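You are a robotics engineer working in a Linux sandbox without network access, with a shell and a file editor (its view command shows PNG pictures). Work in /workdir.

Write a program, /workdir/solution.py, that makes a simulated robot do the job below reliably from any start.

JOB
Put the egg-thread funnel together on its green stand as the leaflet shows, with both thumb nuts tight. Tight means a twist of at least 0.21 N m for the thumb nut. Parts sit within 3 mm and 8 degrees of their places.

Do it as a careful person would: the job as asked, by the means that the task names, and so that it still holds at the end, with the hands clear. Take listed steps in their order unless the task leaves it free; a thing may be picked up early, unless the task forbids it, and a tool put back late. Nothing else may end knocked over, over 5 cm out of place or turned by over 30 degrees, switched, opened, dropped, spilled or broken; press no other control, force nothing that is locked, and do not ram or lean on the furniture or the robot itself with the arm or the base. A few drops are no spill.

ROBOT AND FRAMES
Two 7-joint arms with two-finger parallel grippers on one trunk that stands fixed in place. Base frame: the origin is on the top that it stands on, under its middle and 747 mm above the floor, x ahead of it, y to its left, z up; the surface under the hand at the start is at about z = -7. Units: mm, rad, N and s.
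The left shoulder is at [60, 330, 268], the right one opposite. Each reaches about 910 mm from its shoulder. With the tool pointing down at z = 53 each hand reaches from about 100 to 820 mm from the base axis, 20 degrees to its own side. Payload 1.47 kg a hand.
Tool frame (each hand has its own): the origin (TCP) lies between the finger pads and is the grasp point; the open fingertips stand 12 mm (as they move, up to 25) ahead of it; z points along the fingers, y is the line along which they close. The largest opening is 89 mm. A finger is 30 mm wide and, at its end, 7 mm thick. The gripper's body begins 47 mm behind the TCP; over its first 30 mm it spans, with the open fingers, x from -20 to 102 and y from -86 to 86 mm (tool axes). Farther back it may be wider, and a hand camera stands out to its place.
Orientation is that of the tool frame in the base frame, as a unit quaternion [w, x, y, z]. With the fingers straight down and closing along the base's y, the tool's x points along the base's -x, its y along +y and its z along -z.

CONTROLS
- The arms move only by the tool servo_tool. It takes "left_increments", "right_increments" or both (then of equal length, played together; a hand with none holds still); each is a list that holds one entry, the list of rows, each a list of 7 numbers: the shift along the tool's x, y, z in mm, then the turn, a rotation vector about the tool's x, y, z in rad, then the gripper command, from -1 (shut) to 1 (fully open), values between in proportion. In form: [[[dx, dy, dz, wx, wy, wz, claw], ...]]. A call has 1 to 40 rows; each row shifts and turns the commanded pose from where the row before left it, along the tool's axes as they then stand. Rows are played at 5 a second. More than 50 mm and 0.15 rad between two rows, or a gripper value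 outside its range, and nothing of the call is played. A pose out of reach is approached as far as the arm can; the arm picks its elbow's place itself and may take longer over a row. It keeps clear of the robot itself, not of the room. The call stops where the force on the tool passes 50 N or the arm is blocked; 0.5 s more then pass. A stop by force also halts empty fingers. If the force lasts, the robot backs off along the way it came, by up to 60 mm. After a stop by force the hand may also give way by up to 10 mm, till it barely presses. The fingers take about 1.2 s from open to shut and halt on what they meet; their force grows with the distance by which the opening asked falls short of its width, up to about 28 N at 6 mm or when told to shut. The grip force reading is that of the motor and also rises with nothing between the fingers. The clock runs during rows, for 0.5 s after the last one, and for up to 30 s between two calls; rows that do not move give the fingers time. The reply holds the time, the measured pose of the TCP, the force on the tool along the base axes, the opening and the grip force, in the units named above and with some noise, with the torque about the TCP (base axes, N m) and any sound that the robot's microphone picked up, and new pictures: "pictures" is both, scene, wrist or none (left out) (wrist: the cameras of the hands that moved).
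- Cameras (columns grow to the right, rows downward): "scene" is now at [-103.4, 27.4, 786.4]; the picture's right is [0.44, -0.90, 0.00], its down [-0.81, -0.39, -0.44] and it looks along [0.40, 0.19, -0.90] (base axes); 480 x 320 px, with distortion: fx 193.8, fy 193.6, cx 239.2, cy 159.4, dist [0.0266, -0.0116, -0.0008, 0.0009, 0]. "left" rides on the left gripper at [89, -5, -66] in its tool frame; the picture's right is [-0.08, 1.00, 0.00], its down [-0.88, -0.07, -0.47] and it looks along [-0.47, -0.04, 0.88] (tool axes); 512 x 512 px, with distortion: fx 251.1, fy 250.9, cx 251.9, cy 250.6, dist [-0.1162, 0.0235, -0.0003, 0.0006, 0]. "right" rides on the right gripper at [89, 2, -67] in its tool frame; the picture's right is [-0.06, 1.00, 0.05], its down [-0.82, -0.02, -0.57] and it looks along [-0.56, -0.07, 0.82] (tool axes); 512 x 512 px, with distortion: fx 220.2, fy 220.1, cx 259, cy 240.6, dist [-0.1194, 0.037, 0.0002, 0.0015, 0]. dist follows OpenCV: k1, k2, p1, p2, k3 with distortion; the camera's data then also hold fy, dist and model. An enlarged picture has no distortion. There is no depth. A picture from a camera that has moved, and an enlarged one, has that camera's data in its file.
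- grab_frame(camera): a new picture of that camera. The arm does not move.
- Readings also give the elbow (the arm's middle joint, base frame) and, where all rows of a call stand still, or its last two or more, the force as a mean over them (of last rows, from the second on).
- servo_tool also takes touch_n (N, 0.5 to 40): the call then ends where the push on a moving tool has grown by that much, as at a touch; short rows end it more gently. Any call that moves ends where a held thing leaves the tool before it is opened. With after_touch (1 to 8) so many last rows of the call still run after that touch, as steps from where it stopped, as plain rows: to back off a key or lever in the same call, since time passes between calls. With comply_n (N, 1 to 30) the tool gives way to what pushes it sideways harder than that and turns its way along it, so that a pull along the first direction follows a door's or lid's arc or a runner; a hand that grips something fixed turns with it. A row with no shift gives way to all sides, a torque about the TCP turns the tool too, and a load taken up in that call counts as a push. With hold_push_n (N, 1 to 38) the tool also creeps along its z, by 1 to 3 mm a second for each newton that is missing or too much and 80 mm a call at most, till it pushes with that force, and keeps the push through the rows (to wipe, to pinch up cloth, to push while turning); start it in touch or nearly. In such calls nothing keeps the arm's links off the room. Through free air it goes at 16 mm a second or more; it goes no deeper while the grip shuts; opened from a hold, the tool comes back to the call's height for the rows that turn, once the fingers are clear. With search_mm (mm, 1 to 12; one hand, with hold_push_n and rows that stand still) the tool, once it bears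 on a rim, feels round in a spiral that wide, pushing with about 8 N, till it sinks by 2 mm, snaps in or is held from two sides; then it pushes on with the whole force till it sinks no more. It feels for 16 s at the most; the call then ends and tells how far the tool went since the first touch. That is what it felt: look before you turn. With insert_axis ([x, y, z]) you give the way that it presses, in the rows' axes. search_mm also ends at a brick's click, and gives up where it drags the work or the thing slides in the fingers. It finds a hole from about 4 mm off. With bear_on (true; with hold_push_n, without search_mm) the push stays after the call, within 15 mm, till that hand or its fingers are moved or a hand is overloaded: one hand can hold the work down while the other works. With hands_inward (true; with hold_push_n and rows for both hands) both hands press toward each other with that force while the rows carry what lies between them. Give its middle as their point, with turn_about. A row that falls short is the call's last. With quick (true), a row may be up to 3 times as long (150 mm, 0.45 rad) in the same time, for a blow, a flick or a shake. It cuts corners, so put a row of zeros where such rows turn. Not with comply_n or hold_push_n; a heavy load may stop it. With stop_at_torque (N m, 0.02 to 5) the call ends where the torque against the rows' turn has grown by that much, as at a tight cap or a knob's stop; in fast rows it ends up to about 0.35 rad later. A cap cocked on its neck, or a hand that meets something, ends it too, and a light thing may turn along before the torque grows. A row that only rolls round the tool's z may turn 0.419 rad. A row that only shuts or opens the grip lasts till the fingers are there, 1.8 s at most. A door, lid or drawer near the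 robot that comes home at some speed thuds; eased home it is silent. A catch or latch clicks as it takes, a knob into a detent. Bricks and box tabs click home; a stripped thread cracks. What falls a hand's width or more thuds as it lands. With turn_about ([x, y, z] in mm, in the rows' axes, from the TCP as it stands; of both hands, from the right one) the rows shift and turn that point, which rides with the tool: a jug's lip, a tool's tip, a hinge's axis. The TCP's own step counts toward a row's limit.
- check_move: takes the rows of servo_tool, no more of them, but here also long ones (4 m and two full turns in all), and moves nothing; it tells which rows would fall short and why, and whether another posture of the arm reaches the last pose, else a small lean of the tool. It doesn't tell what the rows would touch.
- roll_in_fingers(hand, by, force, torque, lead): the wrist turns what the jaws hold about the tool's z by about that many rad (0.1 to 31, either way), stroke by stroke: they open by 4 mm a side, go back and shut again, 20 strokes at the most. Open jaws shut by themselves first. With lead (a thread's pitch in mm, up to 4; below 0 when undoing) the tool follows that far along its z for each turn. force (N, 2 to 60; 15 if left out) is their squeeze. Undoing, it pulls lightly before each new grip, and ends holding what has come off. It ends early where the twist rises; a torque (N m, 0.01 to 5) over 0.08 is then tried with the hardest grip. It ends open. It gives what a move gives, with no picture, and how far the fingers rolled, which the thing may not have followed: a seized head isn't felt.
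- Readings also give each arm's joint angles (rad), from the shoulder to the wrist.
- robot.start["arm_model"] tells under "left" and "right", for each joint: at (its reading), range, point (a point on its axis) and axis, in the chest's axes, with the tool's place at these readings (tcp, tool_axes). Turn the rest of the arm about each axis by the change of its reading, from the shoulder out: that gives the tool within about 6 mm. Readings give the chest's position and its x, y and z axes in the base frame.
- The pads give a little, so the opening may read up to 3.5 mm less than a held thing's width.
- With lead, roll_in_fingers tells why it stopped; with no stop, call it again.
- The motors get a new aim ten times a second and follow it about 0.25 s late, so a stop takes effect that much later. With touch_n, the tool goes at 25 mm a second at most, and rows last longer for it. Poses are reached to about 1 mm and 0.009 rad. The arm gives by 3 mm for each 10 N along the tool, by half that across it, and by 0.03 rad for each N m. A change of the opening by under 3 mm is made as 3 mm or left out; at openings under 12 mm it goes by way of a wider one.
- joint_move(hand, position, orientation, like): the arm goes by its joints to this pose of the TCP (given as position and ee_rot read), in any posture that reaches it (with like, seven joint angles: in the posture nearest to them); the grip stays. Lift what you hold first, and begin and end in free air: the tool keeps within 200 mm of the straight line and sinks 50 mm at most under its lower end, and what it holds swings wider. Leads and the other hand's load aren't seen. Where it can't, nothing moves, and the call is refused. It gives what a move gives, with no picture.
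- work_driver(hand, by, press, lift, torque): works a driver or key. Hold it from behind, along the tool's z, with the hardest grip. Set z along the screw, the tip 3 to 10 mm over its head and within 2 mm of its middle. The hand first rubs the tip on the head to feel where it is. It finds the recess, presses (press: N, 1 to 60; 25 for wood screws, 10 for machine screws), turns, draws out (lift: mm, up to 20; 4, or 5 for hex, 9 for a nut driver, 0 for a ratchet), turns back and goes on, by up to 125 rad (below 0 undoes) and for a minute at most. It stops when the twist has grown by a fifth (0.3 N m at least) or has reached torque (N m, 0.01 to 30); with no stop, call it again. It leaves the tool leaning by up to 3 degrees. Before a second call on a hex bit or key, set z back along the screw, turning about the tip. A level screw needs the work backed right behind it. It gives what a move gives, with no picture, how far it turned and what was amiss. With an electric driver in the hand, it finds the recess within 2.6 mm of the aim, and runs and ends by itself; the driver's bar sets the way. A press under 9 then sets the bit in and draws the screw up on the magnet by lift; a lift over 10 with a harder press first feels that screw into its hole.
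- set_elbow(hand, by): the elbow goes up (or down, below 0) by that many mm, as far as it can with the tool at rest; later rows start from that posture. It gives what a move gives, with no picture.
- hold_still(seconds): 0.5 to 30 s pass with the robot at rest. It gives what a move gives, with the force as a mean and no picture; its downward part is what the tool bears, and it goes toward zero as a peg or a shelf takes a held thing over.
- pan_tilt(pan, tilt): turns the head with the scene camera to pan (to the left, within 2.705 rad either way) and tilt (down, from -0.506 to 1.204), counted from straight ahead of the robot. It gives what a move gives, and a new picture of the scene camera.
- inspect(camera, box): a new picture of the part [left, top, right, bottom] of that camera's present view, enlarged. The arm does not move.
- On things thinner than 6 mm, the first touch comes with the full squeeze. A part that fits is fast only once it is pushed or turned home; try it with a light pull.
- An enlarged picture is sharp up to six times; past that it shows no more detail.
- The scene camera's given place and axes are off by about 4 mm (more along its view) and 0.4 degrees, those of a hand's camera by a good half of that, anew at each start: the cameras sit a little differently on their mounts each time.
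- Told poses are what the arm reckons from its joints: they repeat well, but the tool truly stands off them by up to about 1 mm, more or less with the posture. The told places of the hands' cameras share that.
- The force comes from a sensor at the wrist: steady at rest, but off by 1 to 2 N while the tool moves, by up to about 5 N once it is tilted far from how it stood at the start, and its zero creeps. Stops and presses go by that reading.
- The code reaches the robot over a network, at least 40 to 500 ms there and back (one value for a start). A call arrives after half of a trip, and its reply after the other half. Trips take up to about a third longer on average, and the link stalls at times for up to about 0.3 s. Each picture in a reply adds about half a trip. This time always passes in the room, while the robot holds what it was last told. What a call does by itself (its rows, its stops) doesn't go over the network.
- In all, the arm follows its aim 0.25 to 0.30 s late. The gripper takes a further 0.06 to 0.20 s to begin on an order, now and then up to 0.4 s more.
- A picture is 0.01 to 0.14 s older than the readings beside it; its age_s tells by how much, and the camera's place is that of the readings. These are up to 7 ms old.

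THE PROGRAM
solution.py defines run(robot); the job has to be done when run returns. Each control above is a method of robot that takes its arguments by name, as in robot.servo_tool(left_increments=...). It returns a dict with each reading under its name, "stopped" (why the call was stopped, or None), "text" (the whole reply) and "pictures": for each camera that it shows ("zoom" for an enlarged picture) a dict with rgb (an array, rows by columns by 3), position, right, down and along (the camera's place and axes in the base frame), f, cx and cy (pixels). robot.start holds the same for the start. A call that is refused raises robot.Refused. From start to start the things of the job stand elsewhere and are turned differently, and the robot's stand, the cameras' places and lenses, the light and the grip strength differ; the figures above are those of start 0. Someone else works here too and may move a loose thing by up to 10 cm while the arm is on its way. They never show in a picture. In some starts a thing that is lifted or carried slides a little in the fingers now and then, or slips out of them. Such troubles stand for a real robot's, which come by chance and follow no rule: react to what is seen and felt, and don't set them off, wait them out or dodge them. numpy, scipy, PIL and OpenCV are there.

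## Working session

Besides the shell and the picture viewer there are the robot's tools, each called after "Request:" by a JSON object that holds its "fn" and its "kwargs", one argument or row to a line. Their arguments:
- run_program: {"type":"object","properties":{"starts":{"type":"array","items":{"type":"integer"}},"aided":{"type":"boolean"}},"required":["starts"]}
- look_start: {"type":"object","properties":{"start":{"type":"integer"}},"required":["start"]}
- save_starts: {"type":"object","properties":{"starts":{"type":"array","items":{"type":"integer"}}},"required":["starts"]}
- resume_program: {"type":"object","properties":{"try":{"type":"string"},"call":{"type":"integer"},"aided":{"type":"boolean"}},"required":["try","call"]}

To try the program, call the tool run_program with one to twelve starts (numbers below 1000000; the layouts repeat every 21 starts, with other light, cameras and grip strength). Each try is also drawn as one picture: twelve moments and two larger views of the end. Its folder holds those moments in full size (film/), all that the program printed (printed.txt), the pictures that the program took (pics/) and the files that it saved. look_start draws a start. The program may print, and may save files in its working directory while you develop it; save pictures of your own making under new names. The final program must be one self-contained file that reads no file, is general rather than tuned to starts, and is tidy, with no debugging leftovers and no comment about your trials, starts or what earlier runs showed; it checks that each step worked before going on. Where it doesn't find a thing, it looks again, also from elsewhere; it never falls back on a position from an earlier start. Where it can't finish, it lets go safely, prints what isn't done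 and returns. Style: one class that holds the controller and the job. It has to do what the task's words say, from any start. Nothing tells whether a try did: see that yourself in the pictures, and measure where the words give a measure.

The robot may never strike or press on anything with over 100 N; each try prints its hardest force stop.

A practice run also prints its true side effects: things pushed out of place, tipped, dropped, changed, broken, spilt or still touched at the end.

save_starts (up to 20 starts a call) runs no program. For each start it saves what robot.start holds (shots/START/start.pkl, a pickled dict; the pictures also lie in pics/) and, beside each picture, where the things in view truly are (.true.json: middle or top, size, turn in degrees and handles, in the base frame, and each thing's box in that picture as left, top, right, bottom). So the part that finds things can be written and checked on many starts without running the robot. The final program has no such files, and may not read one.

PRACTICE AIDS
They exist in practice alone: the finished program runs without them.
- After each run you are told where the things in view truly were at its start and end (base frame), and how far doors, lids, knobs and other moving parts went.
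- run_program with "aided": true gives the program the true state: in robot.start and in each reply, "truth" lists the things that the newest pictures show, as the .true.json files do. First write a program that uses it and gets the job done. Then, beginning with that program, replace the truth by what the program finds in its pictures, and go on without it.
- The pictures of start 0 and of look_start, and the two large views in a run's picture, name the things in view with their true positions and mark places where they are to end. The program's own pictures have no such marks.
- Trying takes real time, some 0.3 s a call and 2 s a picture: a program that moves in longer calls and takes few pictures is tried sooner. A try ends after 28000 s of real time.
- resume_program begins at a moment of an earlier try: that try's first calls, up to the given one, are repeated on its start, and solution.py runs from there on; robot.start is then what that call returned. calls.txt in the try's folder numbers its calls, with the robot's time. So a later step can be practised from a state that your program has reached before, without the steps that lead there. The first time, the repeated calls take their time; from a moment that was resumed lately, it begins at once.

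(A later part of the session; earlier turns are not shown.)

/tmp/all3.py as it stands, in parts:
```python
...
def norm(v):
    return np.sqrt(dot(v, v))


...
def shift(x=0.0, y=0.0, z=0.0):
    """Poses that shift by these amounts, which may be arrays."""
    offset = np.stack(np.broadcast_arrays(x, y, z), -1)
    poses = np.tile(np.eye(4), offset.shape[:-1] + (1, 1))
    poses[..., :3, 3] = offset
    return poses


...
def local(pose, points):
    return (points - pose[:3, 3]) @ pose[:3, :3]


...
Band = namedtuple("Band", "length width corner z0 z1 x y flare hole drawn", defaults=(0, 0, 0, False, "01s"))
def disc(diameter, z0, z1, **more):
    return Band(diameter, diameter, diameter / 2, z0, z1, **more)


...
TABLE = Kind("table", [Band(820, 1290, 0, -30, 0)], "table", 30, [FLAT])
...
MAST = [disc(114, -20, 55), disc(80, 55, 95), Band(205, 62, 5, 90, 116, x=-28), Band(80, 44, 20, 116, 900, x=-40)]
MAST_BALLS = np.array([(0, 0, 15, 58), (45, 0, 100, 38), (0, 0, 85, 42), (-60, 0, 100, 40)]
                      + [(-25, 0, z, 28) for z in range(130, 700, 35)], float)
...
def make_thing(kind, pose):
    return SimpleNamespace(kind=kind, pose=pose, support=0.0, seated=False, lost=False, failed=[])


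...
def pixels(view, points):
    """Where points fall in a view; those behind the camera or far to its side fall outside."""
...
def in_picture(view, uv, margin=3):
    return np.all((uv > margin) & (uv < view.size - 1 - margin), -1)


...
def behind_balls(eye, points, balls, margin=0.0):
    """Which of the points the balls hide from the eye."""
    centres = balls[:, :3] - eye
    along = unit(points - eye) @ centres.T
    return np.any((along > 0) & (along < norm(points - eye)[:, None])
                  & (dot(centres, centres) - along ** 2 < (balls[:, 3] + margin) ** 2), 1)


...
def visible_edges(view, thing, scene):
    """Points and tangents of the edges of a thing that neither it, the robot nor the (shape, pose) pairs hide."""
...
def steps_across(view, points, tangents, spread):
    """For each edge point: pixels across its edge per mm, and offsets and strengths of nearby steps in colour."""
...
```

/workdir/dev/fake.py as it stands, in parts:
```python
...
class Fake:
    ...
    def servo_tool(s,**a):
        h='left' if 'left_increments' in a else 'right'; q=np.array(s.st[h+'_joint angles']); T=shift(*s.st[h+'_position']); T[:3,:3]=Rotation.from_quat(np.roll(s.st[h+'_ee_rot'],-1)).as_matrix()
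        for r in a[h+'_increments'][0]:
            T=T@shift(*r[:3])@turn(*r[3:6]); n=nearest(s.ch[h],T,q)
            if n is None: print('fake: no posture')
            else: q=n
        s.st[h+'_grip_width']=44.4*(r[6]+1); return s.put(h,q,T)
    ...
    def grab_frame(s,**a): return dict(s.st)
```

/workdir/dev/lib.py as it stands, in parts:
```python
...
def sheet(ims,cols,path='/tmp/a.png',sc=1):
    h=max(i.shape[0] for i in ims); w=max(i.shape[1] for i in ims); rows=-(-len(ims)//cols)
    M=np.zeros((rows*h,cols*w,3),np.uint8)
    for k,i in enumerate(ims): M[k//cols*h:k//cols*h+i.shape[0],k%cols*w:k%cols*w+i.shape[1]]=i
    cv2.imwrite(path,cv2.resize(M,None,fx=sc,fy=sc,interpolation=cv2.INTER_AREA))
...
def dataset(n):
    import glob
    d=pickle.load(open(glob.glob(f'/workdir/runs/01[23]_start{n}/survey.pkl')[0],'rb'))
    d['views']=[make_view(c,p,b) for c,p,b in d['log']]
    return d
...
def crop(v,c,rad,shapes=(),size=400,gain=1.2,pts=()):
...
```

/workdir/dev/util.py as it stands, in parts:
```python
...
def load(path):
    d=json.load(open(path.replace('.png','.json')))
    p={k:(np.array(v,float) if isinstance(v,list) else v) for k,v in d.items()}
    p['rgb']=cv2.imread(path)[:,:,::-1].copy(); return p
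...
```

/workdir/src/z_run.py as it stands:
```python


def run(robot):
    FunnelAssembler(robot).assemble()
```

View /workdir/start0/pics/000_scene.png

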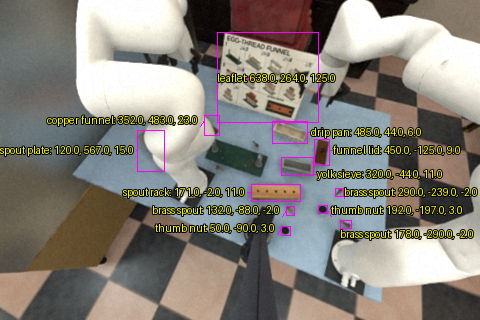

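```bash
cd /workdir && cat runs/019_start5/log.txt | cut -c1-190; cat runs/019_start5/printed.txt | cut -c1-600; cat dev/fake.py dev/t10.py
```

```text
45 calibrate -5.0 t 82
45 feel_table -7.747773768923463 t 82
49   STOP servo_tool stopped in row 8 (right hand): the force on the tool changed by as much as was asked; the commanded pose now lies on the row's line, as far along as the tool got
50 calibrate -8.193326832439077 t 126
50 do_step drip pan t 126
50 pick drip pan [ 352.2 -203.5    4.8] right p17 c3.9 t 126
53   fit sight drip pan sup 0.88 moved [ 0.6 -1.1 -0.1] [ 0. -0.  0.] err [ 0.8 -0.6  0.6] tilt 0.0/0
55   fit sight drip pan sup 0.79 moved [ 0.2 -0.2 -0.3] [ 0. -0.  0.] err [ 1.  -0.8  0.3] tilt 0.1/0
60 seat drip pan p17 ^0 t 142
63   fit sight_load drip pan sup 0.83 moved [ 0.6 -0.1 -0. ] [0.  0.  0.1] err [ 1.  -0.6  0.1] tilt 0.2/0
69   fit sight_host stand sup 0.69 moved [ 0.8 -0.2 -0.3] [0.  0.  0.1] err [ 0.7 -0.5  0.7] tilt 0.1/0
71   STOP servo_tool stopped in row 40 (right hand): the force on the tool changed by as much as was asked; the commanded pose now lies on the row's line, as far along as the tool got
71 let_go 54.0 t 164
74   fit sight_host stand sup 0.53 moved [ 0.2 -0.5 -0.4] [ 0.   0.  -0.1] err [ 0.9 -1.   0.3] tilt 0.1/0
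74   fit check_seat drip pan sup 0.87 moved [-0.7  1.  -0.7] [ 0.4 -0.1  0.2] err [0.2 0.  0.6] tilt 0.5/0
74 do_step spout plate t 166
74 pick spout plate [109.9 529.6  13.9] left p-8 c3.6 t 166
80   fit sight spout plate sup 0.87 moved [ 0.3 -0.6  0.1] [ 0. -0. -0.] err [ 0.2 -0.   1. ] tilt 0.0/0
82   fit sight spout plate sup 0.86 moved [0.3 0.1 0.2] [ 0. -0. -0.] err [0.5 0.1 1.2] tilt 0.0/0
87 seat spout plate p-8 ^0 t 188
91   fit sight_load spout plate sup 0.72 moved [-0.8  0.6 -0.3] [ 0.1  0.1 -0.1] err [-0.4  1.   1.4] tilt 0.2/0
97   fit sight_host stand sup 0.56 moved [-1.   1.   0.1] [-0.  -0.  -0.2] err [-0.1  0.   0.4] tilt 0.1/0
99   STOP servo_tool stopped in row 13 (left hand): the force on the tool changed by as much as was asked; the commanded pose now lies on the row's line, as far along as the tool got
99 let_go 55.9 t 205
102   fit sight_host stand sup 0.48 moved [0.9 0.1 0.6] [ 0.   0.  -0.4] err [0.8 0.1 1. ] tilt 0.1/0
102   fit check_seat spout plate sup 0.75 moved [-0.3 -0.2  0.4] [-0.1  0.1  0.4] err [-0.5  0.8  1.4] tilt 0.1/0
102 do_step spout t 208
102 pick spout [138.1 133.6  -2.7] left p17 c6.1 t 208
106   fit sight spout sup 0.63 moved [-0.6 -1.3 -0.1] [-0.   0.   1.6] err [-0.4 -0.7  0.2] tilt 79.4/79
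108   fit sight spout sup 0.66 moved [ 0.1 -0.3 -0.1] [-0.   0.  -0.2] err [-0.3 -1.   0.1] tilt 79.3/79
113 seat spout p-62 ^16 t 226
116   fit sight_load spout sup 0.81 moved [ 0.1 -0.8 -0.1] [1.1 0.6 0.5] err [ 0.4 -0.8  1.3] tilt 1.4/1
122   fit sight_host spout plate sup 0.81 moved [ 1.  -0.8 -0.3] [0.  0.  0.2] err [0.5 0.1 1.1] tilt 0.1/0
124 let_go 15.2 t 241
127   fit sight_host spout plate sup 0.83 moved [0.1 0.1 0.1] [ 0.  0. -0.] err [0.6 0.2 1.2] tilt 0.1/0
128   fit check_seat spout sup 0.87 moved [-0.8 -0.5  0.1] [ 0.3 -0.8 -0. ] err [ 0.4 -0.4  0.8] tilt 0.7/0
128 do_step spout t 244
128 pick spout [535.9  22.7  -2.7] left p48 c6.1 t 244
133   fit sight spout sup 0.58 moved [-1.   0.1 -0.2] [ 0.   0.  -0.6] err [-1.1  0.9  0.1] tilt 79.4/79
135   fit sight spout sup 0.64 moved [-0.  -0.3 -0.2] [0.  0.  0.2] err [-1.2  0.6 -0. ] tilt 79.3/79
140 seat spout p-31 ^12 t 262
144   fit sight_load spout sup 0.78 moved [-1.1 -0.6 -0.5] [ 1.1 -0.6  0.9] err [-0.5 -0.9  1.1] tilt 1.1/1
150   fit sight_host spout plate sup 0.79 moved [-0.6 -0.3  0.2] [ 0.  -0.  -0.1] err [-0.  -0.1  1.4] tilt 0.1/0
152 let_go 15.2 t 278
155   fit sight_host spout plate sup 0.77 moved [0.2 0.2 0.1] [ 0.  -0.   0.1] err [0.1 0.1 1.5] tilt 0.1/0
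156   fit check_seat spout sup 0.86 moved [-1.5 -0.2 -1.2] [-0.2 -1.3  0. ] err [-2.  -0.2 -0.2] tilt 1.2/0
156 do_step spout t 281
156 pick spout [375.1 209.1  -2.7] left p48 c5.0 t 281
159   fit sight spout sup 0.64 moved [ 1.2 -0.1 -0.2] [ 0.   0.  -0.2] err [ 1.3 -0.   0.1] tilt 79.4/79
161   fit sight spout sup 0.68 moved [ 0.1 -0.1 -0.1] [ 0.   0.  -0.2] err [ 1.4 -0.1  0. ] tilt 79.4/79
166 seat spout p-31 ^12 t 298
169   fit sight_load spout sup 0.84 moved [-0.5 -0.3 -0.3] [ 0.8 -0.8  0.8] err [-0.7 -0.1  0.8] tilt 1.4/2
175   fit sight_host spout plate sup 0.75 moved [-0.3 -0.  -0.2] [ 0.   0.  -0.1] err [-0.2  0.   1.3] tilt 0.1/0
177 let_go 15.2 t 314
180   fit sight_host spout plate sup 0.70 moved [ 0.1 -0.1  0.2] [-0. -0.  0.] err [-0.1 -0.1  1.5] tilt 0.1/0
181   fit check_seat spout sup 0.90 moved [-1.5  0.5 -1. ] [-0.8 -1.2  0. ] err [-1.6  0.4 -0. ] tilt 1.4/0
181 do_step spout t 317
181 pick spout [376.  251.3  -2.7] left p48 c4.6 t 317
184   fit sight spout sup 0.61 moved [ 0.9  0.7 -0.2] [-0.   0.   0.7] err [0.9 1.  0.1] tilt 79.4/79
186   fit sight spout sup 0.66 moved [-0.1 -0.1 -0.2] [-0.  0. -0.] err [ 0.8  0.9 -0.1] tilt 79.4/79
191 seat spout p-31 ^12 t 334
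194   fit sight_load spout sup 0.86 moved [ 0.1 -0.7 -0.1] [1.1 0.2 0.8] err [ 0.1 -0.3  1.1] tilt 1.3/2
200   fit sight_host spout plate sup 0.77 moved [ 0.3 -0.  -0.1] [-0.  -0.   0.1] err [ 0.2 -0.1  1.3] tilt 0.1/0
202 let_go 15.2 t 349
205   fit sight_host spout plate sup 0.74 moved [ 0.1  0.1 -0. ] [ 0. -0. -0.] err [0.3 0.  1.3] tilt 0.1/0
206   fit check_seat spout sup 0.84 moved [-1.5 -0.5 -1. ] [ 0.3 -1.3 -0. ] err [-1.5 -0.4 -0.2] tilt 1.3/0
206 do_step spout t 352
206 pick spout [526.9 -63.9  -2.7] left p56 c5.5 t 352
209   fit sight spout sup 0.64 moved [-0.2 -2.  -0.1] [ 0.  -0.  -0.1] err [-0.3 -1.9  0.2] tilt 79.4/79
211   fit sight spout sup 0.68 moved [-0.2  0.1 -0.2] [ 0.  -0.  -0.3] err [-0.5 -1.8 -0. ] tilt 79.4/79
216 seat spout p-23 ^9 t 368
218   fit sight_load spout sup 0.87 moved [-0.9  0.1 -0.3] [ 0.6 -1.   0.8] err [-0.8  0.1  0.7] tilt 1.2/1
224   fit sight_host spout plate sup 0.72 moved [-0.5 -0.   0. ] [ 0.   0.  -0.1] err [-0.2 -0.   1.4] tilt 0.1/0
226 let_go 15.2 t 383
229   fit sight_host spout plate sup 0.75 moved [ 0.2 -0.   0.1] [ 0.  0. -0.] err [ 0.  -0.   1.5] tilt 0.1/0
230   fit check_seat spout sup 0.90 moved [-1.5  0.8 -1.1] [-1.  -1.2  0. ] err [-1.2  0.9 -0.2] tilt 1.4/0
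230 do_step gasket t 386
230 pick gasket [215.  526.5  11.7] left p-8 c2.7 t 386
234   fit sight gasket sup 0.82 moved [ 0.4 -0.2  0. ] [ 0.   0.  -0.2] err [0.5 0.3 0.7] tilt 0.0/0
236   fit sight gasket sup 0.84 moved [ 0.4 -0.2  0.3] [ 0. -0.  0.] err [0.8 0.1 1. ] tilt 0.0/0
241 seat gasket p-8 ^8 t 403
244   fit sight_load gasket sup 0.13 moved [-1.2 -0.6 -0.6] [ 1.5 -0.1  1.9] err [  47.5 -298.2  130. ] tilt 1.7/0
250   fit sight_host stand sup 0.66 moved [-1.2  0.8  0. ] [-0.   0.   0.3] err [0.1 0.1 1.1] tilt 0.2/0
252 let_go 52.4 t 417
255   fit sight_host stand sup 0.76 moved [ 0.3 -0.3  0.2] [-0.  -0.   0.1] err [ 0.4 -0.2  1.3] tilt 0.2/0
255   fit check_seat gasket sup 0.51 moved [ 0.4 -0.4 -3.7] [-0.2 -0.1  0.1] err [  47.9 -297.8   82.5] tilt 0.0/0
255 do_step funnel t 420
255 pick funnel [409.3 485.3  21.9] left p0 c0.7 t 420
258   fit sight funnel sup 0.83 moved [-0.5  0.2  0.1] [ 0. -0. -0.] err [-0.1  0.5  0.9] tilt 0.1/0
260   fit sight funnel sup 0.77 moved [ 0.2 -0.2  0.2] [-0. -0.  0.] err [0.1 0.3 1.1] tilt 0.1/0
265 seat funnel p-0 ^0 t 434
267   fit sight_load funnel sup 0.72 moved [-0.8 -0.  -0.1] [-0.1  0.1 -0. ] err [-0.8  0.4  1.5] tilt 0.2/0
273   fit sight_host stand sup 0.66 moved [-0.3  0.5  0.1] [-0.   0.   0.1] err [0.1 0.3 1.4] tilt 0.2/0
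275 let_go 44.8 t 448
278   fit sight_host stand sup 0.86 moved [-0.1 -0.1  0. ] [ 0.  -0.  -0.2] err [0.  0.2 1.4] tilt 0.2/0
278   fit check_seat funnel sup 0.73 moved [ 0.4 -0.4 -4. ] [-0.2 -0.2  0.1] err [-0.5  0.5  1.3] tilt 0.1/0
278 do_step thumb nut t 451
278 pick thumb nut [418.7 161.    1.8] left p0 c0.7 t 451
282   fit sight thumb nut sup 0.48 moved [ 0.2 -0.8  0.2] [-0.  0.  0.] err [-0.1 -0.8  1. ] tilt 0.0/0
284   fit sight thumb nut sup 0.01 moved [-0.3 -0.   0. ] [-0.  0.  0.] err [-46.4 -39.8   1. ] tilt 0.0/0
284   ERROR pick the thumb nut isn't where it was
284   ERROR do_step the thumb nut isn't where it was
285 do_step thumb nut t 463
291   fit candidates thumb nut sup 0.84 moved [-1.   1.3  0.1] [ 0.  0. -0.] err [-1.1  0.5  0.9] tilt 0.0/0
291   fit candidates thumb nut sup 0.36 moved [-4.7  3.7  0.3] [-0. -0. -0.] err [-168.8 -103.1    1.1] tilt 0.0/0
291 pick thumb nut [127.1 -37.6   1.8] left p-0 c2.4 t 473
296   fit sight thumb nut sup 0.59 moved [-0.   0.5  0.1] [ 0. -0. -0.] err [0.  0.9 0.9] tilt 0.0/0
298   fit sight thumb nut sup 0.59 moved [-0.5 -0.3  0.4] [ 0. -0. -0.] err [-0.4  0.6  1.3] tilt 0.0/0
303 seat thumb nut p-0 ^0 t 493
305   fit sight_load thumb nut sup 0.64 moved [-0.8 -0.7  0.8] [1.3 0.7 0. ] err [-0.5 -0.8  1.9] tilt 1.7/0
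311   fit sight_host stand sup 0.81 moved [-0.3  0.3  0.1] [ 0.  -0.   0.1] err [-0.3  0.5  1.4] tilt 0.2/0
313   STOP servo_tool stopped in row 4 (left hand): the force on the tool changed by as much as was asked; the commanded pose now lies on the row's line, as far along as the tool got
316   STOP roll_in_fingers the twist at the wrist rose to the torque asked for
316 let_go 43.7 t 668
319   fit sight_host stand sup 0.76 moved [-0.1  0.  -0. ] [-0.   0.   0.3] err [-0.4  0.6  1.4] tilt 0.2/0
320   fit check_seat thumb nut sup 0.69 moved [ 0.4 -1.2  2.5] [ 0.6 -0.   0. ] err [ 0.2 -0.5  2.6] tilt 0.8/0
320 do_step thumb nut t 670
320 pick thumb nut [481.9 215.5   1.8] left p0 c2.1 t 670
323   fit sight thumb nut sup 0.58 moved [ 0.3 -0.1  0.1] [-0. -0. -0.] err [-0.8  0.4  0.9] tilt 0.0/0
325   fit sight thumb nut sup 0.58 moved [0.  0.2 0.5] [ 0. -0.  0.] err [-0.7  0.6  1.4] tilt 0.0/0
330 seat thumb nut p0 ^0 t 687
333   fit sight_load thumb nut sup 0.70 moved [-0.3 -1.1  0.1] [0.9 1.2 0. ] err [-0.5 -0.9  2.1] tilt 1.6/0
339   fit sight_host stand sup 0.78 moved [ 0.1 -0.9  0.2] [-0.   0.  -0.2] err [-0.3 -0.3  1.6] tilt 0.1/0
341   STOP servo_tool stopped in row 4 (left hand): the force on the tool changed by as much as was asked; the commanded pose now lies on the row's line, as far along as the tool got
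344   STOP roll_in_fingers the twist at the wrist rose to the torque asked for
344 let_go 43.7 t 862
347   fit sight_host stand sup 0.89 moved [-0.1  0.1 -0. ] [-0.   0.  -0.1] err [-0.4 -0.2  1.5] tilt 0.1/0
348   fit check_seat thumb nut sup 0.74 moved [ 0.6 -0.6  2.2] [0.5 0.2 0. ] err [-0.5 -1.3  3. ] tilt 0.6/0
348 do_step sieve t 865
348 pick sieve [404.9  29.9   9.8] left p-0 c1.2 t 865
351   fit sight sieve sup 0.80 moved [-0.6 -0.1  0.1] [ 0.   0.  -0.1] err [-0.7 -0.2  0.9] tilt 0.0/0
353   fit sight sieve sup 0.74 moved [0.1 0.1 0.2] [ 0.   0.  -0.1] err [-0.6 -0.1  1.1] tilt 0.0/0
358 seat sieve p0 ^0 t 880
361   fit sight_load sieve sup 0.82 moved [-0.8 -0.3 -0.3] [-0. -0.  0.] err [-0.7  1.1  0.6] tilt 0.3/0
367   fit sight_host funnel sup 0.76 moved [ 0.1  0.5 -0. ] [-0. -0.  0.] err [-0.9  0.7  1.4] tilt 0.2/0
369 let_go 50.2 t 894
372   fit sight_host funnel sup 0.66 moved [0.2 0.3 0.1] [-0. -0.  0.] err [-0.7  0.9  1.6] tilt 0.2/0
372   fit check_seat sieve sup 0.86 moved [ 0.4 -0.4 -0.2] [-0.   0.2  0.1] err [-0.3  0.6  1.4] tilt 0.1/0
372 do_step lid t 898
372 pick lid [333.9  -4.4   7.6] left p0 c0.8 t 898
375   fit sight lid sup 0.77 moved [-0.6 -1.4  0. ] [ 0.  -0.  -0.1] err [-0.7 -0.8  0.7] tilt 0.0/0
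377   fit sight lid sup 0.68 moved [-0.6  0.1 -0.1] [ 0.  -0.  -0.3] err [-1.3 -0.7  0.6] tilt 0.0/0
382 seat lid p0 ^0 t 913
385   fit sight_load lid sup 0.68 moved [ 0.8 -0.7  0.3] [-0.1 -0.2  0.2] err [-0.8 -0.3  1.2] tilt 0.1/0
391   fit sight_host sieve sup 0.82 moved [ 0.  -0.6 -0.2] [ 0.  -0.   0.1] err [-0.3 -0.   1.2] tilt 0.1/0
393 let_go 20.1 t 927
396   fit sight_host sieve sup 0.86 moved [ 0.4 -0.4  0. ] [-0.  0. -0.] err [ 0.1 -0.5  1.2] tilt 0.1/0
396   fit check_seat lid sup 0.74 moved [ 0.2  0.7 -0.3] [ 0.3 -0.3  0.2] err [-0.6 -0.7  0.9] tilt 0.4/0
the thumb nut isn't where it was
None ['chest axes: [[1.0, 0.0, 0.0], [0.0, 1.0, 0.0], [0.0, 0.0, 1.0]]', 'head pan, tilt: [0.599, 1.1]', 'fingers rolled: 19.024', 'strokes: 7'] [ 0.2 -2.2  6.7] [ 1.7 -0.8 -1.   2.7 -0.7  1.1 -3.1]
None ['chest axes: [[1.0, 0.0, 0.0], [0.0, 1.0, 0.0], [0.0, 0.0, 1.0]]', 'head pan, tilt: [0.599, 1.1]', 'fingers rolled: 15.708', 'strokes: 6'] [ 0.4 -1.9  3.6] [ 1.8 -0.9 -1.   2.7 -0.8  1.1 -3.1]
the twist at the wrist rose to the torque asked for ['head pan, tilt: [0.599, 1.1]', 'fingers rolled: 3.438', 'strokes: 4', 'stopped: the twist at the wrist rose to the torque asked for'] [ 0.4 -2.4  2.7] [ 0.8 -0.5 -0.1  2.8 -0.   0.8  0. ]
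None ['chest axes: [[1.0, 0.0, 0.0], [0.0, 1.0, 0.0], [0.0, 0.0, 1.0]]', 'head pan, tilt: [0.599, 1.1]', 'fingers rolled: 18.675', 'strokes: 7'] [ 0.6 -0.8  7.7] [ 0.7 -1.4 -0.8  3.  -0.8  1.5 -3.1]
None ['chest axes: [[1.0, 0.0, 0.0], [0.0, 1.0, 0.0], [0.0, 0.0, 1.0]]', 'head pan, tilt: [0.599, 1.1]', 'fingers rolled: 15.708', 'strokes: 6'] [ 1.3 -0.4  5.1] [ 0.8 -1.4 -0.8  3.  -0.8  1.5 -3.1]
the twist at the wrist rose to the torque asked for ['head pan, tilt: [0.599, 1.1]', 'fingers rolled: 3.194', 'strokes: 4', 'stopped: the twist at the wrist rose to the torque asked for'] [ 0.5 -0.4  4.5] [ 0.1 -1.  -0.2  3.  -0.1  1.1 -0.7]
calls 398 clock 934.2
import glob,pickle,time,sys,json
import os; ALL='/tmp/all%d.py'%(os.getpid()%4); open(ALL,'w').write(''.join(open(f).read() for f in sorted(glob.glob('/workdir/src/[a-y]_*.py'))))
exec(open('/workdir/dev/lib.py').read())
exec(compile(open(ALL).read(),ALL,'exec'))
NAMES={n:{k.name:k for k in INVENTORY}[k.name] for n,k in NAMES.items()}
np.set_printoptions(precision=2,suppress=True,linewidth=200)
class Fake:
    class Refused(Exception): pass
    def __init__(s,n):
        s.start=pickle.load(open(f'/workdir/shots/{n}/start.pkl','rb')); s.st=dict(s.start); s.hops=0
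        s.ch={h:make_chain(s.start['arm_model'][h],np.array(s.start['chest position'])) for h in HANDS}
    def put(s,h,q,T=None):
        T=forward(s.ch[h],q)[3][0] if T is None else T
        s.st.update({h+'_joint angles':list(q),h+'_position':list(T[:3,3]),h+'_ee_rot':list(np.roll(Rotation.from_matrix(T[:3,:3]).as_quat(),1)),'stopped':None}); return dict(s.st)
    def joint_move(s,hand,position,orientation,like): s.hops+=1; return s.put(hand,np.array(like))
    def servo_tool(s,**a):
        h='left' if 'left_increments' in a else 'right'; q=np.array(s.st[h+'_joint angles']); T=shift(*s.st[h+'_position']); T[:3,:3]=Rotation.from_quat(np.roll(s.st[h+'_ee_rot'],-1)).as_matrix()
        for r in a[h+'_increments'][0]:
            T=T@shift(*r[:3])@turn(*r[3:6]); n=nearest(s.ch[h],T,q)
            if n is None: print('fake: no posture')
            else: q=n
        s.st[h+'_grip_width']=44.4*(r[6]+1); return s.put(h,q,T)
    def pan_tilt(s,**a): return dict(s.st)
    def grab_frame(s,**a): return dict(s.st)
exec(open('/workdir/dev/fake.py').read())
K={k.name:k for k in INVENTORY}
def world(s):
    W=pickle.load(open(f'/workdir/dev/worlds/world{s}.pkl','rb')); job=FunnelAssembler(Fake(s)); job.table=W['table']; job.surveyed=True
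    job.things=[make_thing(K[n],levelled(K[n],P)) for n,P in W['things']]
    for t in job.things:
        if t.kind.grip:
            r=min(t.kind.rests,key=lambda r:abs(r[2,3]+job.table[2,3]-t.pose[2,3])+50*abs(r[2,2]-t.pose[2,2])); t.pose[2,3]=r[2,3]+job.table[2,3]
        elif t.kind in (STAND,REST): t.pose[2,3]=job.table[2,3]
    job.choose_parks(); return job
def desc(T): return 'p%.0f'%np.degrees(np.arcsin(np.clip(T[2,0],-1,1)))
if __name__=='__main__':
  for s in map(int,sys.argv[1:]):
    job=world(s); out=[]; t0=time.time()
    for step in STEPS:
        t=[t for t in job.of_kind(step.kind) if not t.seated][0]
        try:
            g,direct=job.plan_grasp(t,step); tag=''
            if not direct:
                tag='REGRASP%s(%s %s %.1f)'%(middle(t)[:2].round(),g.hand[0],desc(t.pose@g.hold),g.cost); m=job.laying_down(t,g.hand,g.hold,step); t.pose=levelled(t.kind,m.pose); g,_=job.plan_grasp(t,step)
            m=job.seating(t,g.hand,g.hold,step)
            out.append('%s%s:%s %s>%s%s c%.1f'%(tag,step.kind.name.split()[-1][:3],g.hand[0],desc(t.pose@g.hold),desc(m.pose@g.hold),'^%.0f'%m.way[2] if m.way[2] else '',g.cost)); t.pose=m.pose
        except RuntimeError as e: out.append('FAIL %s %s'%(t.kind.name,middle(t).round())); t.pose=job.seats(step)[0]
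        t.seated=True
    print(s,' | '.join(out),'%.0f s'%(time.time()-t0),flush=True)
```

```bash
cd /workdir && sed -n '232,246p' runs/019_start5/calls.txt | cut -c1-220; cat /tmp/model.py | cut -c1-200; cat src/build.py; cat mont.py
```

```text
232 391.2 s joint_move
233 393.2 s joint_move
234 393.4 s grab_frame
235 394.9 s servo_tool
236 395.1 s grab_frame
237 396.2 s servo_tool
238 398.2 s servo_tool
239 399.5 s servo_tool
240 400.8 s servo_tool
241 402.6 s servo_tool
242 405.1 s joint_move
243 406.9 s joint_move
244 407.2 s grab_frame
245 408.6 s servo_tool
246 408.9 s grab_frame

MODEL={'left': {'at': [0.80966, -0.16249, -0.31974, 2.12372, -0.0548, 1.17112, -2.62672], 'range': [[-3.05433, 3.05433], [-2.02458, 2.05949], [-3.05433, 3.05433], [-0.05236, 3.15905], [-3.05433, 3.054
CHEST=[0.2, -0.1, 267.9]
import sys,glob
extra=sys.argv[1:]
files=sorted(glob.glob('/workdir/src/[a-y]_*.py'))+(extra or ['/workdir/src/z_run.py'])
open('/workdir/solution.py','w').write(''.join(open(f).read() for f in files))
import sys, cv2, numpy as np
# usage: mont.py out cols scale files...
out, cols, sc = sys.argv[1], int(sys.argv[2]), float(sys.argv[3])
ims=[cv2.imread(f) for f in sys.argv[4:]]
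ims=[cv2.resize(i,None,fx=sc,fy=sc,interpolation=cv2.INTER_CUBIC if sc>1 else cv2.INTER_AREA) for i in ims]
h=max(i.shape[0] for i in ims); w=max(i.shape[1] for i in ims)
rows=(len(ims)+cols-1)//cols
M=np.zeros((rows*h,cols*w,3),np.uint8)
for k,i in enumerate(ims):
    M[(k//cols)*h:(k//cols)*h+i.shape[0],(k%cols)*w:(k%cols)*w+i.shape[1]]=i
cv2.imwrite(out,M)
```

```bash
cd /workdir && cat > /tmp/e.py <<'EOF'
import numpy as np
def run(robot):
    def row(dz,w,n=1,pic=None):
        r=robot.servo_tool(left_increments=[[[0,0,dz/n,0,0,0,w/44.4-1]]*n],**({'pictures':pic} if pic else {}))
        return r
    def show(tag):
        r=robot.hold_still(seconds=0.6)
        print(tag,'w %.1f f %.1f'%(r['left_grip_width'],r['left_finger_force']),np.round(r['left_mean force'],2),[ (np.round(t['centre'],1),t['tilt']) for t in robot.grab_frame(camera='left')['truth'] if t['name']=='gasket'])
    show('start')
    for w in (52,48.5,45,41.5,0):
        row(0,w); show('grip %g'%w)
        row(-10,w,3); show('  lifted'); row(10,w,3)
EOF
cp /tmp/e.py solution.py
```

```text
(no output)
```

Request:
{"fn": "resume_program", "kwargs": {
  "try": "019_start5",
  "call": 238,
  "aided": true
}}

```text
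start 5: the program ran to its end; ended at 437 s after 37 calls; force stops 0; side effects: fios gasket is still touched; picture: runs/024_start5/film.png
truly, at the start (base frame, mm): drip pan middle [352.0, -204.0, 4.0], turned 78.0 degrees; gasket middle [215.0, 526.0, 11.0], turned 91.0 degrees; copper funnel middle [409.0, 485.0, 21.0], turned -78.0 degrees; brass spout middle [376.0, 251.0, -3.0], turned 117.0 degrees; brass spout middle [527.0, -64.0, -3.0], turned -47.0 degrees; brass spout middle [138.0, 133.0, -3.0], turned -54.0 degrees; brass spout middle [375.0, 209.0, -3.0], turned 89.0 degrees; brass spout middle [536.0, 22.0, -3.0], turned -142.0 degrees; yolk sieve middle [405.0, 30.0, 9.0], turned -66.0 degrees; funnel lid middle [334.0, -5.0, 7.0], turned 105.0 degrees; thumb nut middle [127.0, -38.0, 1.0], turned -134.0 degrees; thumb nut middle [419.0, 161.0, 1.0], turned -73.0 degrees; leaflet middle [630.0, 312.0, 124.0], turned -83.0 degrees; spout rack middle [248.0, -38.0, 9.0], turned -86.0 degrees; funnel stand middle [263.0, 229.0, 50.0], turned -86.0 degrees; plate rest middle [173.0, 524.0, 0.0], turned -84.0 degrees
truly, at the end (base frame, mm): drip pan middle [263.0, 229.0, 18.0], turned 94.0 degrees; spout plate middle [264.0, 228.0, 90.0], turned -86.0 degrees; gasket middle [215.0, 528.0, 11.0], turned 91.0 degrees; copper funnel middle [409.0, 485.0, 21.0], turned -78.0 degrees; brass spout middle [267.0, 182.0, 85.0], turned -149.0 degrees; yolk sieve middle [405.0, 30.0, 9.0], turned -66.0 degrees; funnel lid middle [334.0, -5.0, 7.0], turned 105.0 degrees; thumb nut middle [127.0, -38.0, 1.0], turned -134.0 degrees; thumb nut middle [419.0, 161.0, 1.0], turned -73.0 degrees; plate rest middle [173.0, 525.0, 0.0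], turned -84.0 degrees; funnel stand middle [263.0, 229.0, 50.0], turned -86.0 degrees
start w 72.6 f 0.1 [-0.24  0.14  0.02] [(array([215., 526.,  11.]), 0)]
grip 52 w 52.8 f 0.6 [-0.45 -0.08  0.6 ] [(array([216., 526.,  11.]), 0)]
  lifted w 53.2 f 1.3 [-0.33  0.23 -0.86] [(array([216., 527.,  16.]), 1)]
grip 48.5 w 50.2 f 1.9 [-0.58 -0.35  0.52] [(array([216., 528.,  11.]), 0)]
  lifted w 49.8 f 1.7 [-0.26  0.24 -0.45] [(array([216., 529.,  21.]), 0)]
grip 45 w 46.7 f 3.7 [-0.46 -0.34  1.13] [(array([215., 528.,  11.]), 0)]
  lifted w 46.4 f 3.4 [-0.36  0.15 -0.46] [(array([215., 529.,  21.]), 0)]
grip 41.5 w 44.5 f 5.8 [-0.61 -0.41  0.91] [(array([215., 528.,  11.]), 0)]
  lifted w 44.5 f 5.8 [-0.66  0.34 -0.85] [(array([216., 529.,  20.]), 0)]
grip 0 w 39.9 f 21.1 [-0.63 -0.43  3.42] [(array([215., 528.,  11.]), 0)]
  lifted w 39.9 f 20.5 [-0.45  0.39 -0.34] [(array([215., 529.,  20.]), 0)]
```

```bash
cd /workdir && ls runs/024_start5/pics/*.png | tail -12; python mont.py /tmp/a.png 2 1.3 $(ls runs/024_start5/pics/*.png | tail -11 | sed -n '1p;5p;7p;11p')
```

```text
runs/024_start5/pics/276_left.png
runs/024_start5/pics/279_left.png
runs/024_start5/pics/282_left.png
runs/024_start5/pics/286_left.png
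runs/024_start5/pics/289_left.png
runs/024_start5/pics/293_left.png
runs/024_start5/pics/296_left.png
runs/024_start5/pics/301_left.png
runs/024_start5/pics/304_left.png
runs/024_start5/pics/308_left.png
runs/024_start5/pics/311_left.png
```

View /tmp/a.png

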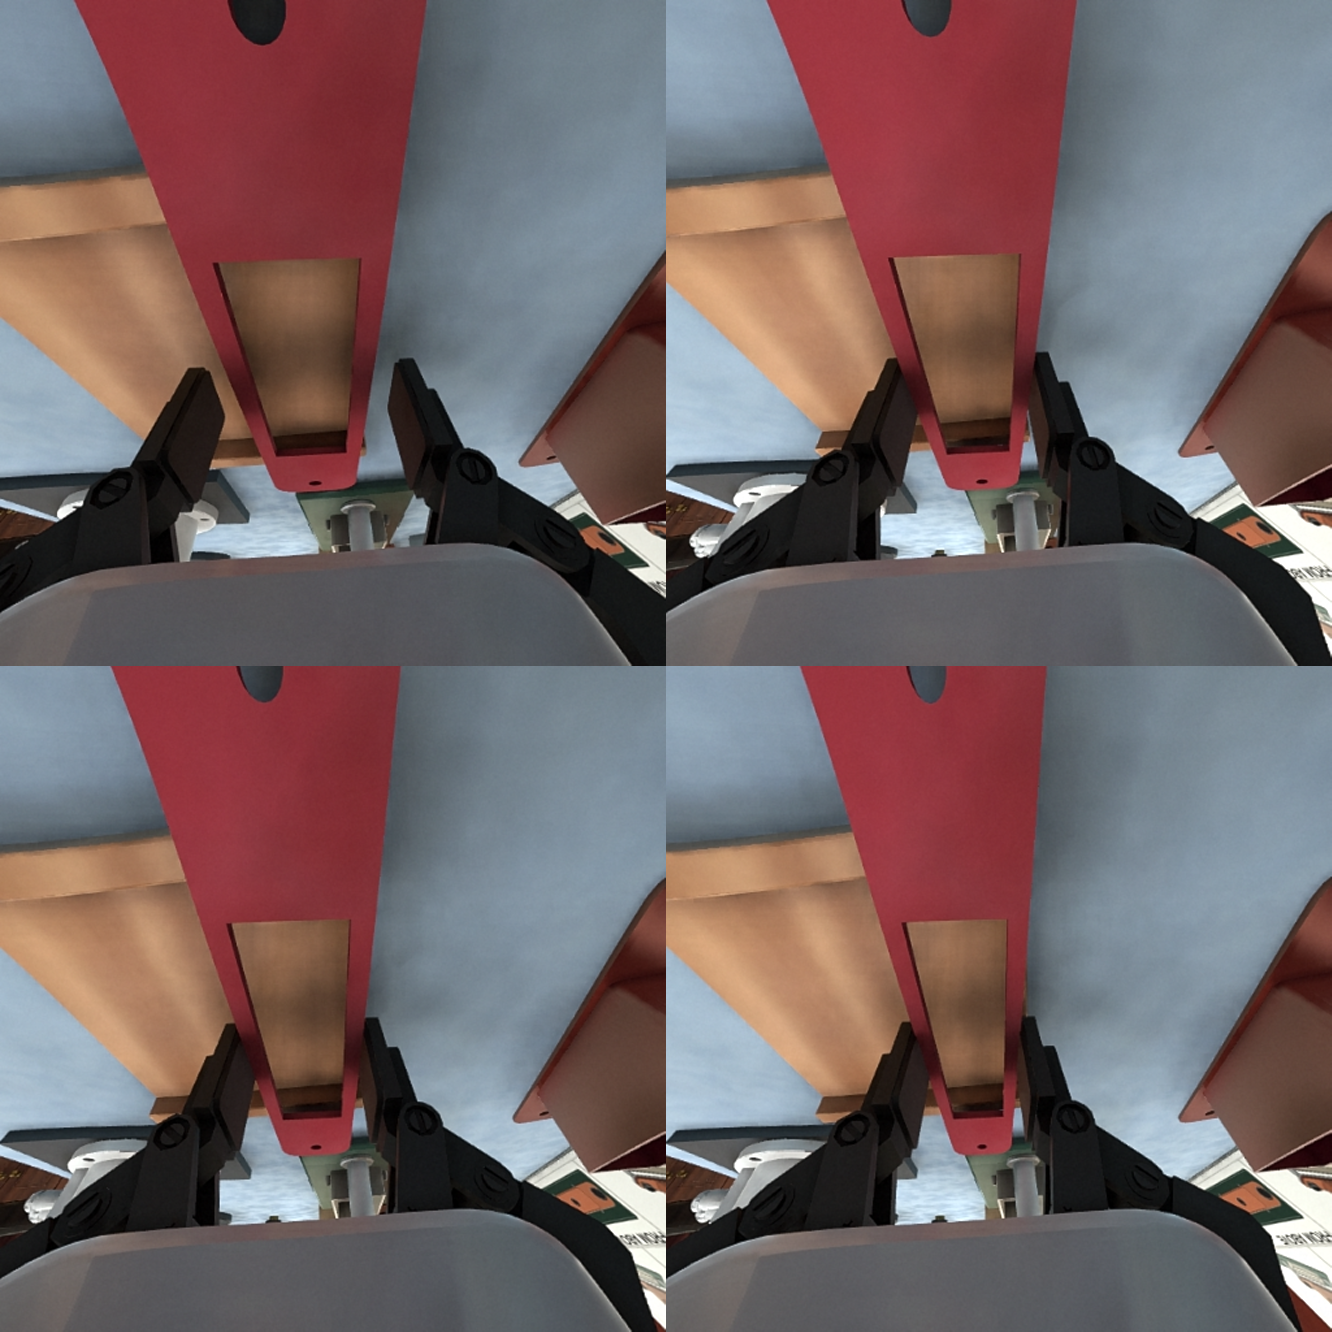

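```bash
cd /workdir && cat dev/lib.py | head -60; cat dev/t9.py; ls runs/012_start7 runs/012_start7/pics | head -60
```

```text
import glob,pickle,time,sys,json
for f in sorted(glob.glob('/workdir/src/[a-e]_*.py')): exec(compile(open(f).read(),f,'exec'))
np.set_printoptions(precision=2,suppress=True,linewidth=200)
def draw(im,view,P,col,sc=1,r=1):
    for u in pixels(view,P):
        if np.abs(u).max()<2000: cv2.circle(im,tuple(np.round(((u+.5)*sc-.5)*16).astype(int).tolist()),int(r*16),col,-1,cv2.LINE_AA,4)
def bgr(view): return np.clip(np.exp(view.tone)-15,0,255).astype(np.uint8)[:,:,::-1].copy()
def sheet(ims,cols,path='/tmp/a.png',sc=1):
    h=max(i.shape[0] for i in ims); w=max(i.shape[1] for i in ims); rows=-(-len(ims)//cols)
    M=np.zeros((rows*h,cols*w,3),np.uint8)
    for k,i in enumerate(ims): M[k//cols*h:k//cols*h+i.shape[0],k%cols*w:k%cols*w+i.shape[1]]=i
    cv2.imwrite(path,cv2.resize(M,None,fx=sc,fy=sc,interpolation=cv2.INTER_AREA))
def yaw_of(T): return np.degrees(np.arctan2(T[1,0],T[0,0]))
def dataset(n):
    import glob
    d=pickle.load(open(glob.glob(f'/workdir/runs/01[23]_start{n}/survey.pkl')[0],'rb'))
    d['views']=[make_view(c,p,b) for c,p,b in d['log']]
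    return d
NAMES={'drip pan':PAN,'spout plate':PLATE,'gasket':GASKET,'copper funnel':FUNNEL,'brass spout':SPOUT,'yolk sieve':SIEVE,'funnel lid':LID,'thumb nut':NUT,'funnel stand':STAND,'leaflet':LEAFLET,'spout rack':RACK,'plate rest':REST}
def true_level(truth): return np.mean([t['foot_top_z'][0] for t in truth if t['name'] in('drip pan','copper funnel','yolk sieve','funnel lid','thumb nut','funnel stand')])
def true_pose(t,level):
    k=NAMES[t['name']]; c=t['centre']; Z=turn(z=np.radians(t['yaw']))
    if k is LEAFLET: return shift(c[0],c[1],level)@Z@shift(0,-29.5)@k.rests[0]
    if k is SPOUT: return shift(*c)@shift(z=-20.5)
    if k is RACK and 45<t['tilt']<135: return shift(*c)@Z@turn(x=np.pi/2)@shift(z=-18)
    return shift(c[0],c[1],level+18*(k in(PLATE,GASKET)))@Z
def crop(v,c,rad,shapes=(),size=400,gain=1.2,pts=()):
    c=np.array(c,float); u=pixels(v,c[None])[0]; k=rad*v.focal[0]/norm(v.eye[:3,3]-c); sc=size/(2*k)
    M=np.array([[sc,0,size/2-u[0]*sc],[0,sc,size/2-u[1]*sc]]); im=cv2.warpAffine(np.clip(bgr(v)*gain,0,255).astype(np.uint8),M,(size,size),flags=cv2.INTER_CUBIC)
    for P,col in [(placed(T,skin(sh,8)),(0,255,255)) for sh,T in shapes]+list(pts):
        for p in pixels(v,P):
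            q=M@np.r_[p,1]
            if np.abs(q).max()<2000: cv2.circle(im,(int(q[0]*16),int(q[1]*16)),16,col,-1,cv2.LINE_AA,4)
    return im
exec(open('/workdir/dev/fake.py').read())
for s in map(int,sys.argv[1:]):
    t0=time.time(); d=dataset(s); lv=true_level(d['truth']); views=d['views'][2:]
    job=FunnelAssembler(Fake(s)); job.table=d['table']@shift(z=-5); out=[]
    def err(th):
        tr=[t for t in d['truth'] if NAMES[t['name']] is th.kind]
        if th.kind is LEAFLET: return th.pose[:3,3]-true_pose(tr[0],lv)[:3,3]
        return min((middle(th)-t['centre'] for t in tr),key=norm)
    def note(k,n): out.append('%s '%(k.name.split()[-1][:4])+' '.join('%s%.0f:%.0f'%('|' if i==n else '',100*th.score+200*th.support,norm(err(th))) for i,th in enumerate(job.last[:n+1]) if i>=n-1 or norm(err(th))>6))
    job.note=note
    job.prepare(views); job.identify([LEAFLET,STAND,GASKET,FUNNEL,PLATE,RACK,PAN,SIEVE,LID],views); job.calibrate(views)
    job.prepare(views); job.identify([REST,NUT,SPOUT],views)
    E=np.array([err(t) for t in job.things if t.kind not in (LEAFLET,REST,SPOUT)])
    print(s,'; '.join(out),'lv %.1f'%(job.table[2,3]-lv),'%.0f s'%(time.time()-t0),flush=True)
    pickle.dump(dict(things=[(t.kind.name,t.pose) for t in job.things],table=job.table,mounts={h:a.mount_error for h,a in job.arms.items()}),open(f'/tmp/world{s}.pkl','wb'))
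runs/012_start7:
calls.txt
film
film.png
pics
printed.txt
solution.py
survey.pkl

runs/012_start7/pics:
000_left.json
000_left.png
000_right.json
000_right.png
000_scene.json
000_scene.png
006_scene.json
006_scene.png
007_scene.json
007_scene.png
012_left.json
012_left.png
014_left.json
014_left.png
017_left.json
017_left.png
019_left.json
019_left.png
022_left.json
022_left.png
026_left.json
026_left.png
028_left.json
028_left.png
031_left.json
031_left.png
036_left.json
036_left.png
041_right.json
041_right.png
043_right.json
043_right.png
046_right.json
046_right.png
048_right.json
048_right.png
051_right.json
051_right.png
```

```bash
cd /workdir && export OMP_NUM_THREADS=1 OPENBLAS_NUM_THREADS=1 && cat > /tmp/m.py <<'EOF'
exec(open('/workdir/dev/lib.py').read())
ims=[];c=np.array([20,0,50.])
C=[]
for s in (7,6,18,19):
    d=dataset(s)
    for v in d['views'][2:]:
        w=v.eye[:3,3]-c
        if in_picture(v,pixels(v,c[None]),50)[0] and local(v.eye,c[None])[0,2]>0 and not behind_balls(v.eye[:3,3],c[None],v.balls[:-len(MAST_BALLS)],30)[0]: C.append((norm(w),s,v))
C.sort(key=lambda x:x[0])
for dd,s,v in C[:9]:
    print(s,dd,v.eye[:3,3]); ims.append(crop(v,c,130,[(MAST[:3],shift())],size=440))
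sheet(ims,3)
EOF
python /tmp/m.py
```

```text
7 450.38172698278953 [155.3 -66.5 474.4]
6 457.59307250001063 [  95.1 -167.9  469. ]
19 471.168526113534 [ -9.7 -76.3 514. ]
6 518.9393509842938 [273.6 163.5 472.2]
18 547.3576801324706 [ 33.1 307.1 502.9]
7 556.4325745317217 [ 171.5 -340.   463.6]
6 576.6753072570388 [359.4 248.3 444.6]
19 577.8486393511713 [356.8 248.5 448.4]
7 603.507613870778 [ 333.6 -331.2  445.2]
```

View /tmp/a.png

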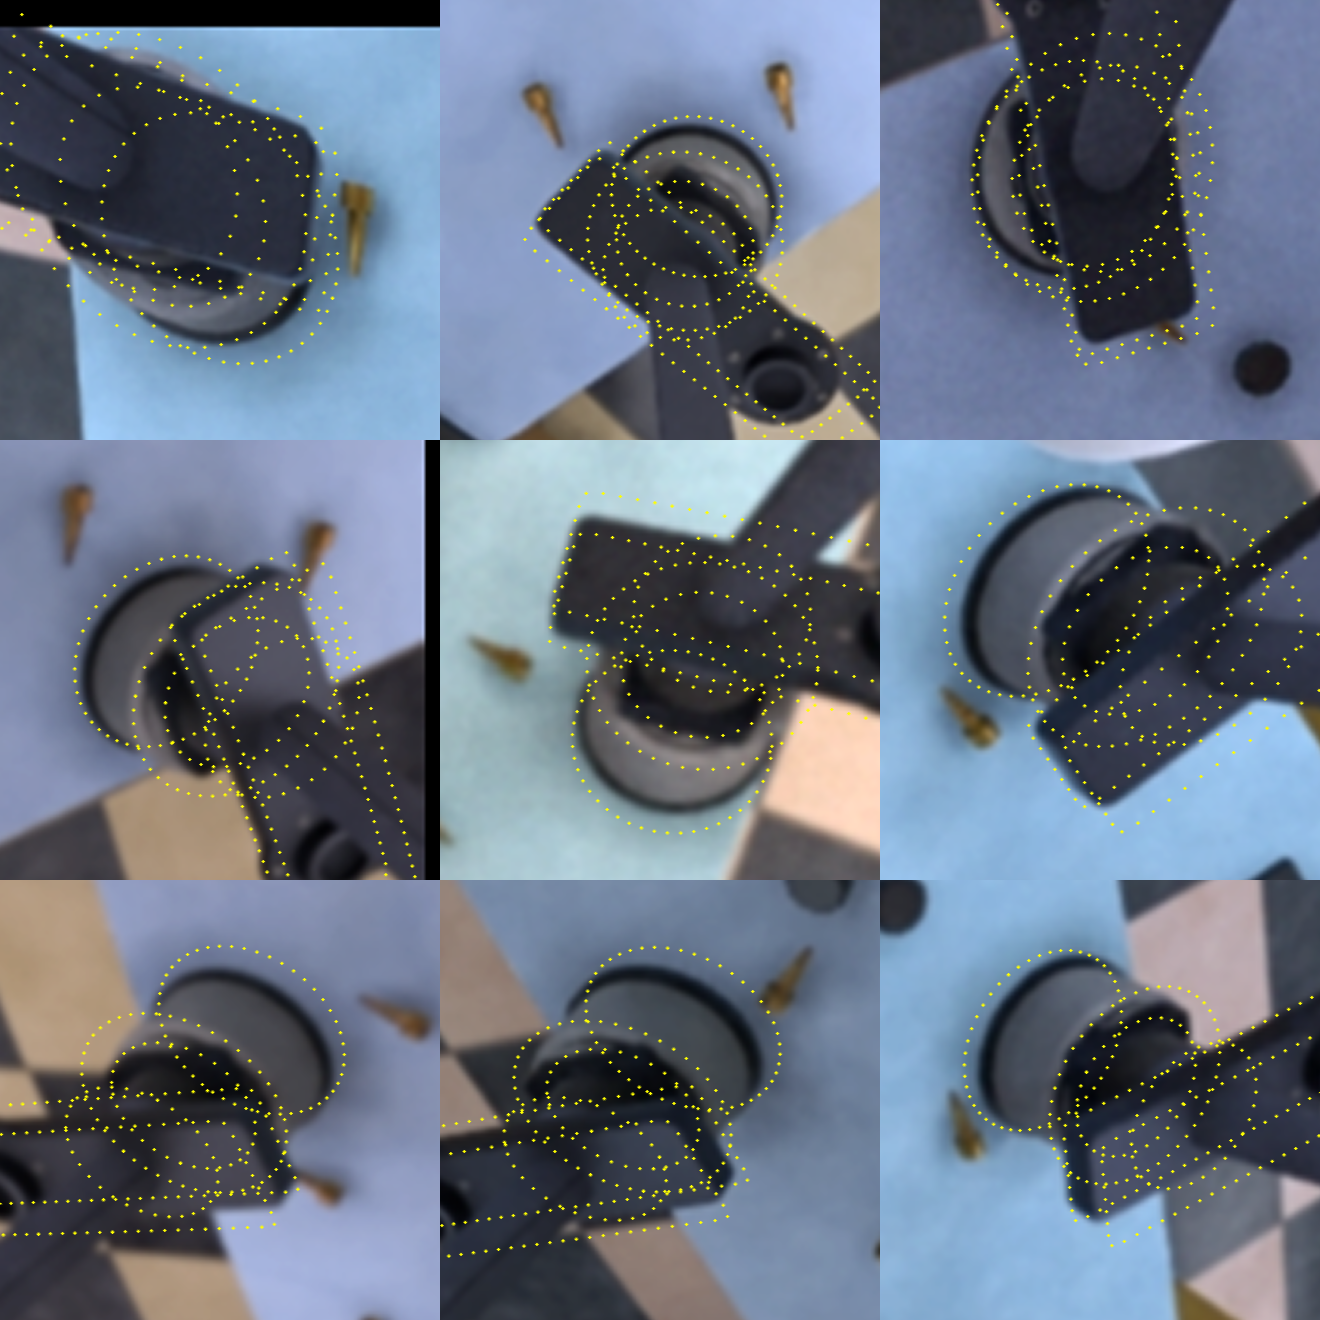

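```bash
cd /workdir && export OMP_NUM_THREADS=1 OPENBLAS_NUM_THREADS=1 && cat > /tmp/m.py <<'EOF'
exec(open('/workdir/dev/lib.py').read())
c=np.array([20,0,50.]); C=[]
for s in (7,6,18,19,3,4,12,15):
    d=dataset(s); W=pickle.load(open(f'/workdir/dev/worlds/world{s}.pkl','rb'))
    for v in d['views'][2:]:
        w=v.eye[:3,3]-c; v.eye=v.eye@W['mounts'][v.camera]; v.balls=v.balls[:-len(MAST_BALLS)]; v.loads=[]
        if in_picture(v,pixels(v,c[None]),50)[0] and local(v.eye,c[None])[0,2]>0 and not behind_balls(v.eye[:3,3],c[None],v.balls,30)[0] and norm(w)<620: C.append((norm(w),s,v))
C.sort(key=lambda x:x[0]); print(len(C))
def shape(p): return [disc(p[0],p[1],p[2]),disc(p[7],p[2],p[8]),disc(p[9],p[8],p[5]),Band(p[3]+130,p[4],5,p[5],p[6],x=(p[3]-130)/2)]
def score(p):
    th=make_thing(TABLE._replace(shape=shape(p)),shift()); tot=n=0
    for _,s,v in C:
        P,T=visible_edges(v,th,[]); k=P[:,0]>-25; P,T=P[k],T[k]
        if len(P)<4: continue
        _,off,st,w=steps_across(v,P,T,2); tot+=np.sum(np.max(st**2/(st**2+.05**2)*np.exp(-.5*(off/0.8)**2),1)); n+=len(P)
    return tot/n
p=np.array([106,-3,48,70,57,98,110,84,62,56.]); best=score(p)
for it in range(2):
  for i in range(len(p)):
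    for dlt in (-6,-4,-2,-1,1,2,4,6):
        q=p.copy(); q[i]+=dlt; sc=score(q)
        if sc>best: best,pb=sc,q; p=q
  print(p,best,flush=True)
ims=[crop(v,c,100,[(shape(p),shift())],size=440,gain=1.8) for dd,s,v in C[:18:2]]
sheet(ims,3)
EOF
python /tmp/m.py
```

```text
23
[ 97.  -2.  43.  72.  51.  88. 107.  84.  52.  44.] 0.5496339428024994
[ 98.  -1.  44.  72.  51.  88. 106.  85.  52.  31.] 0.5736149566157551
```

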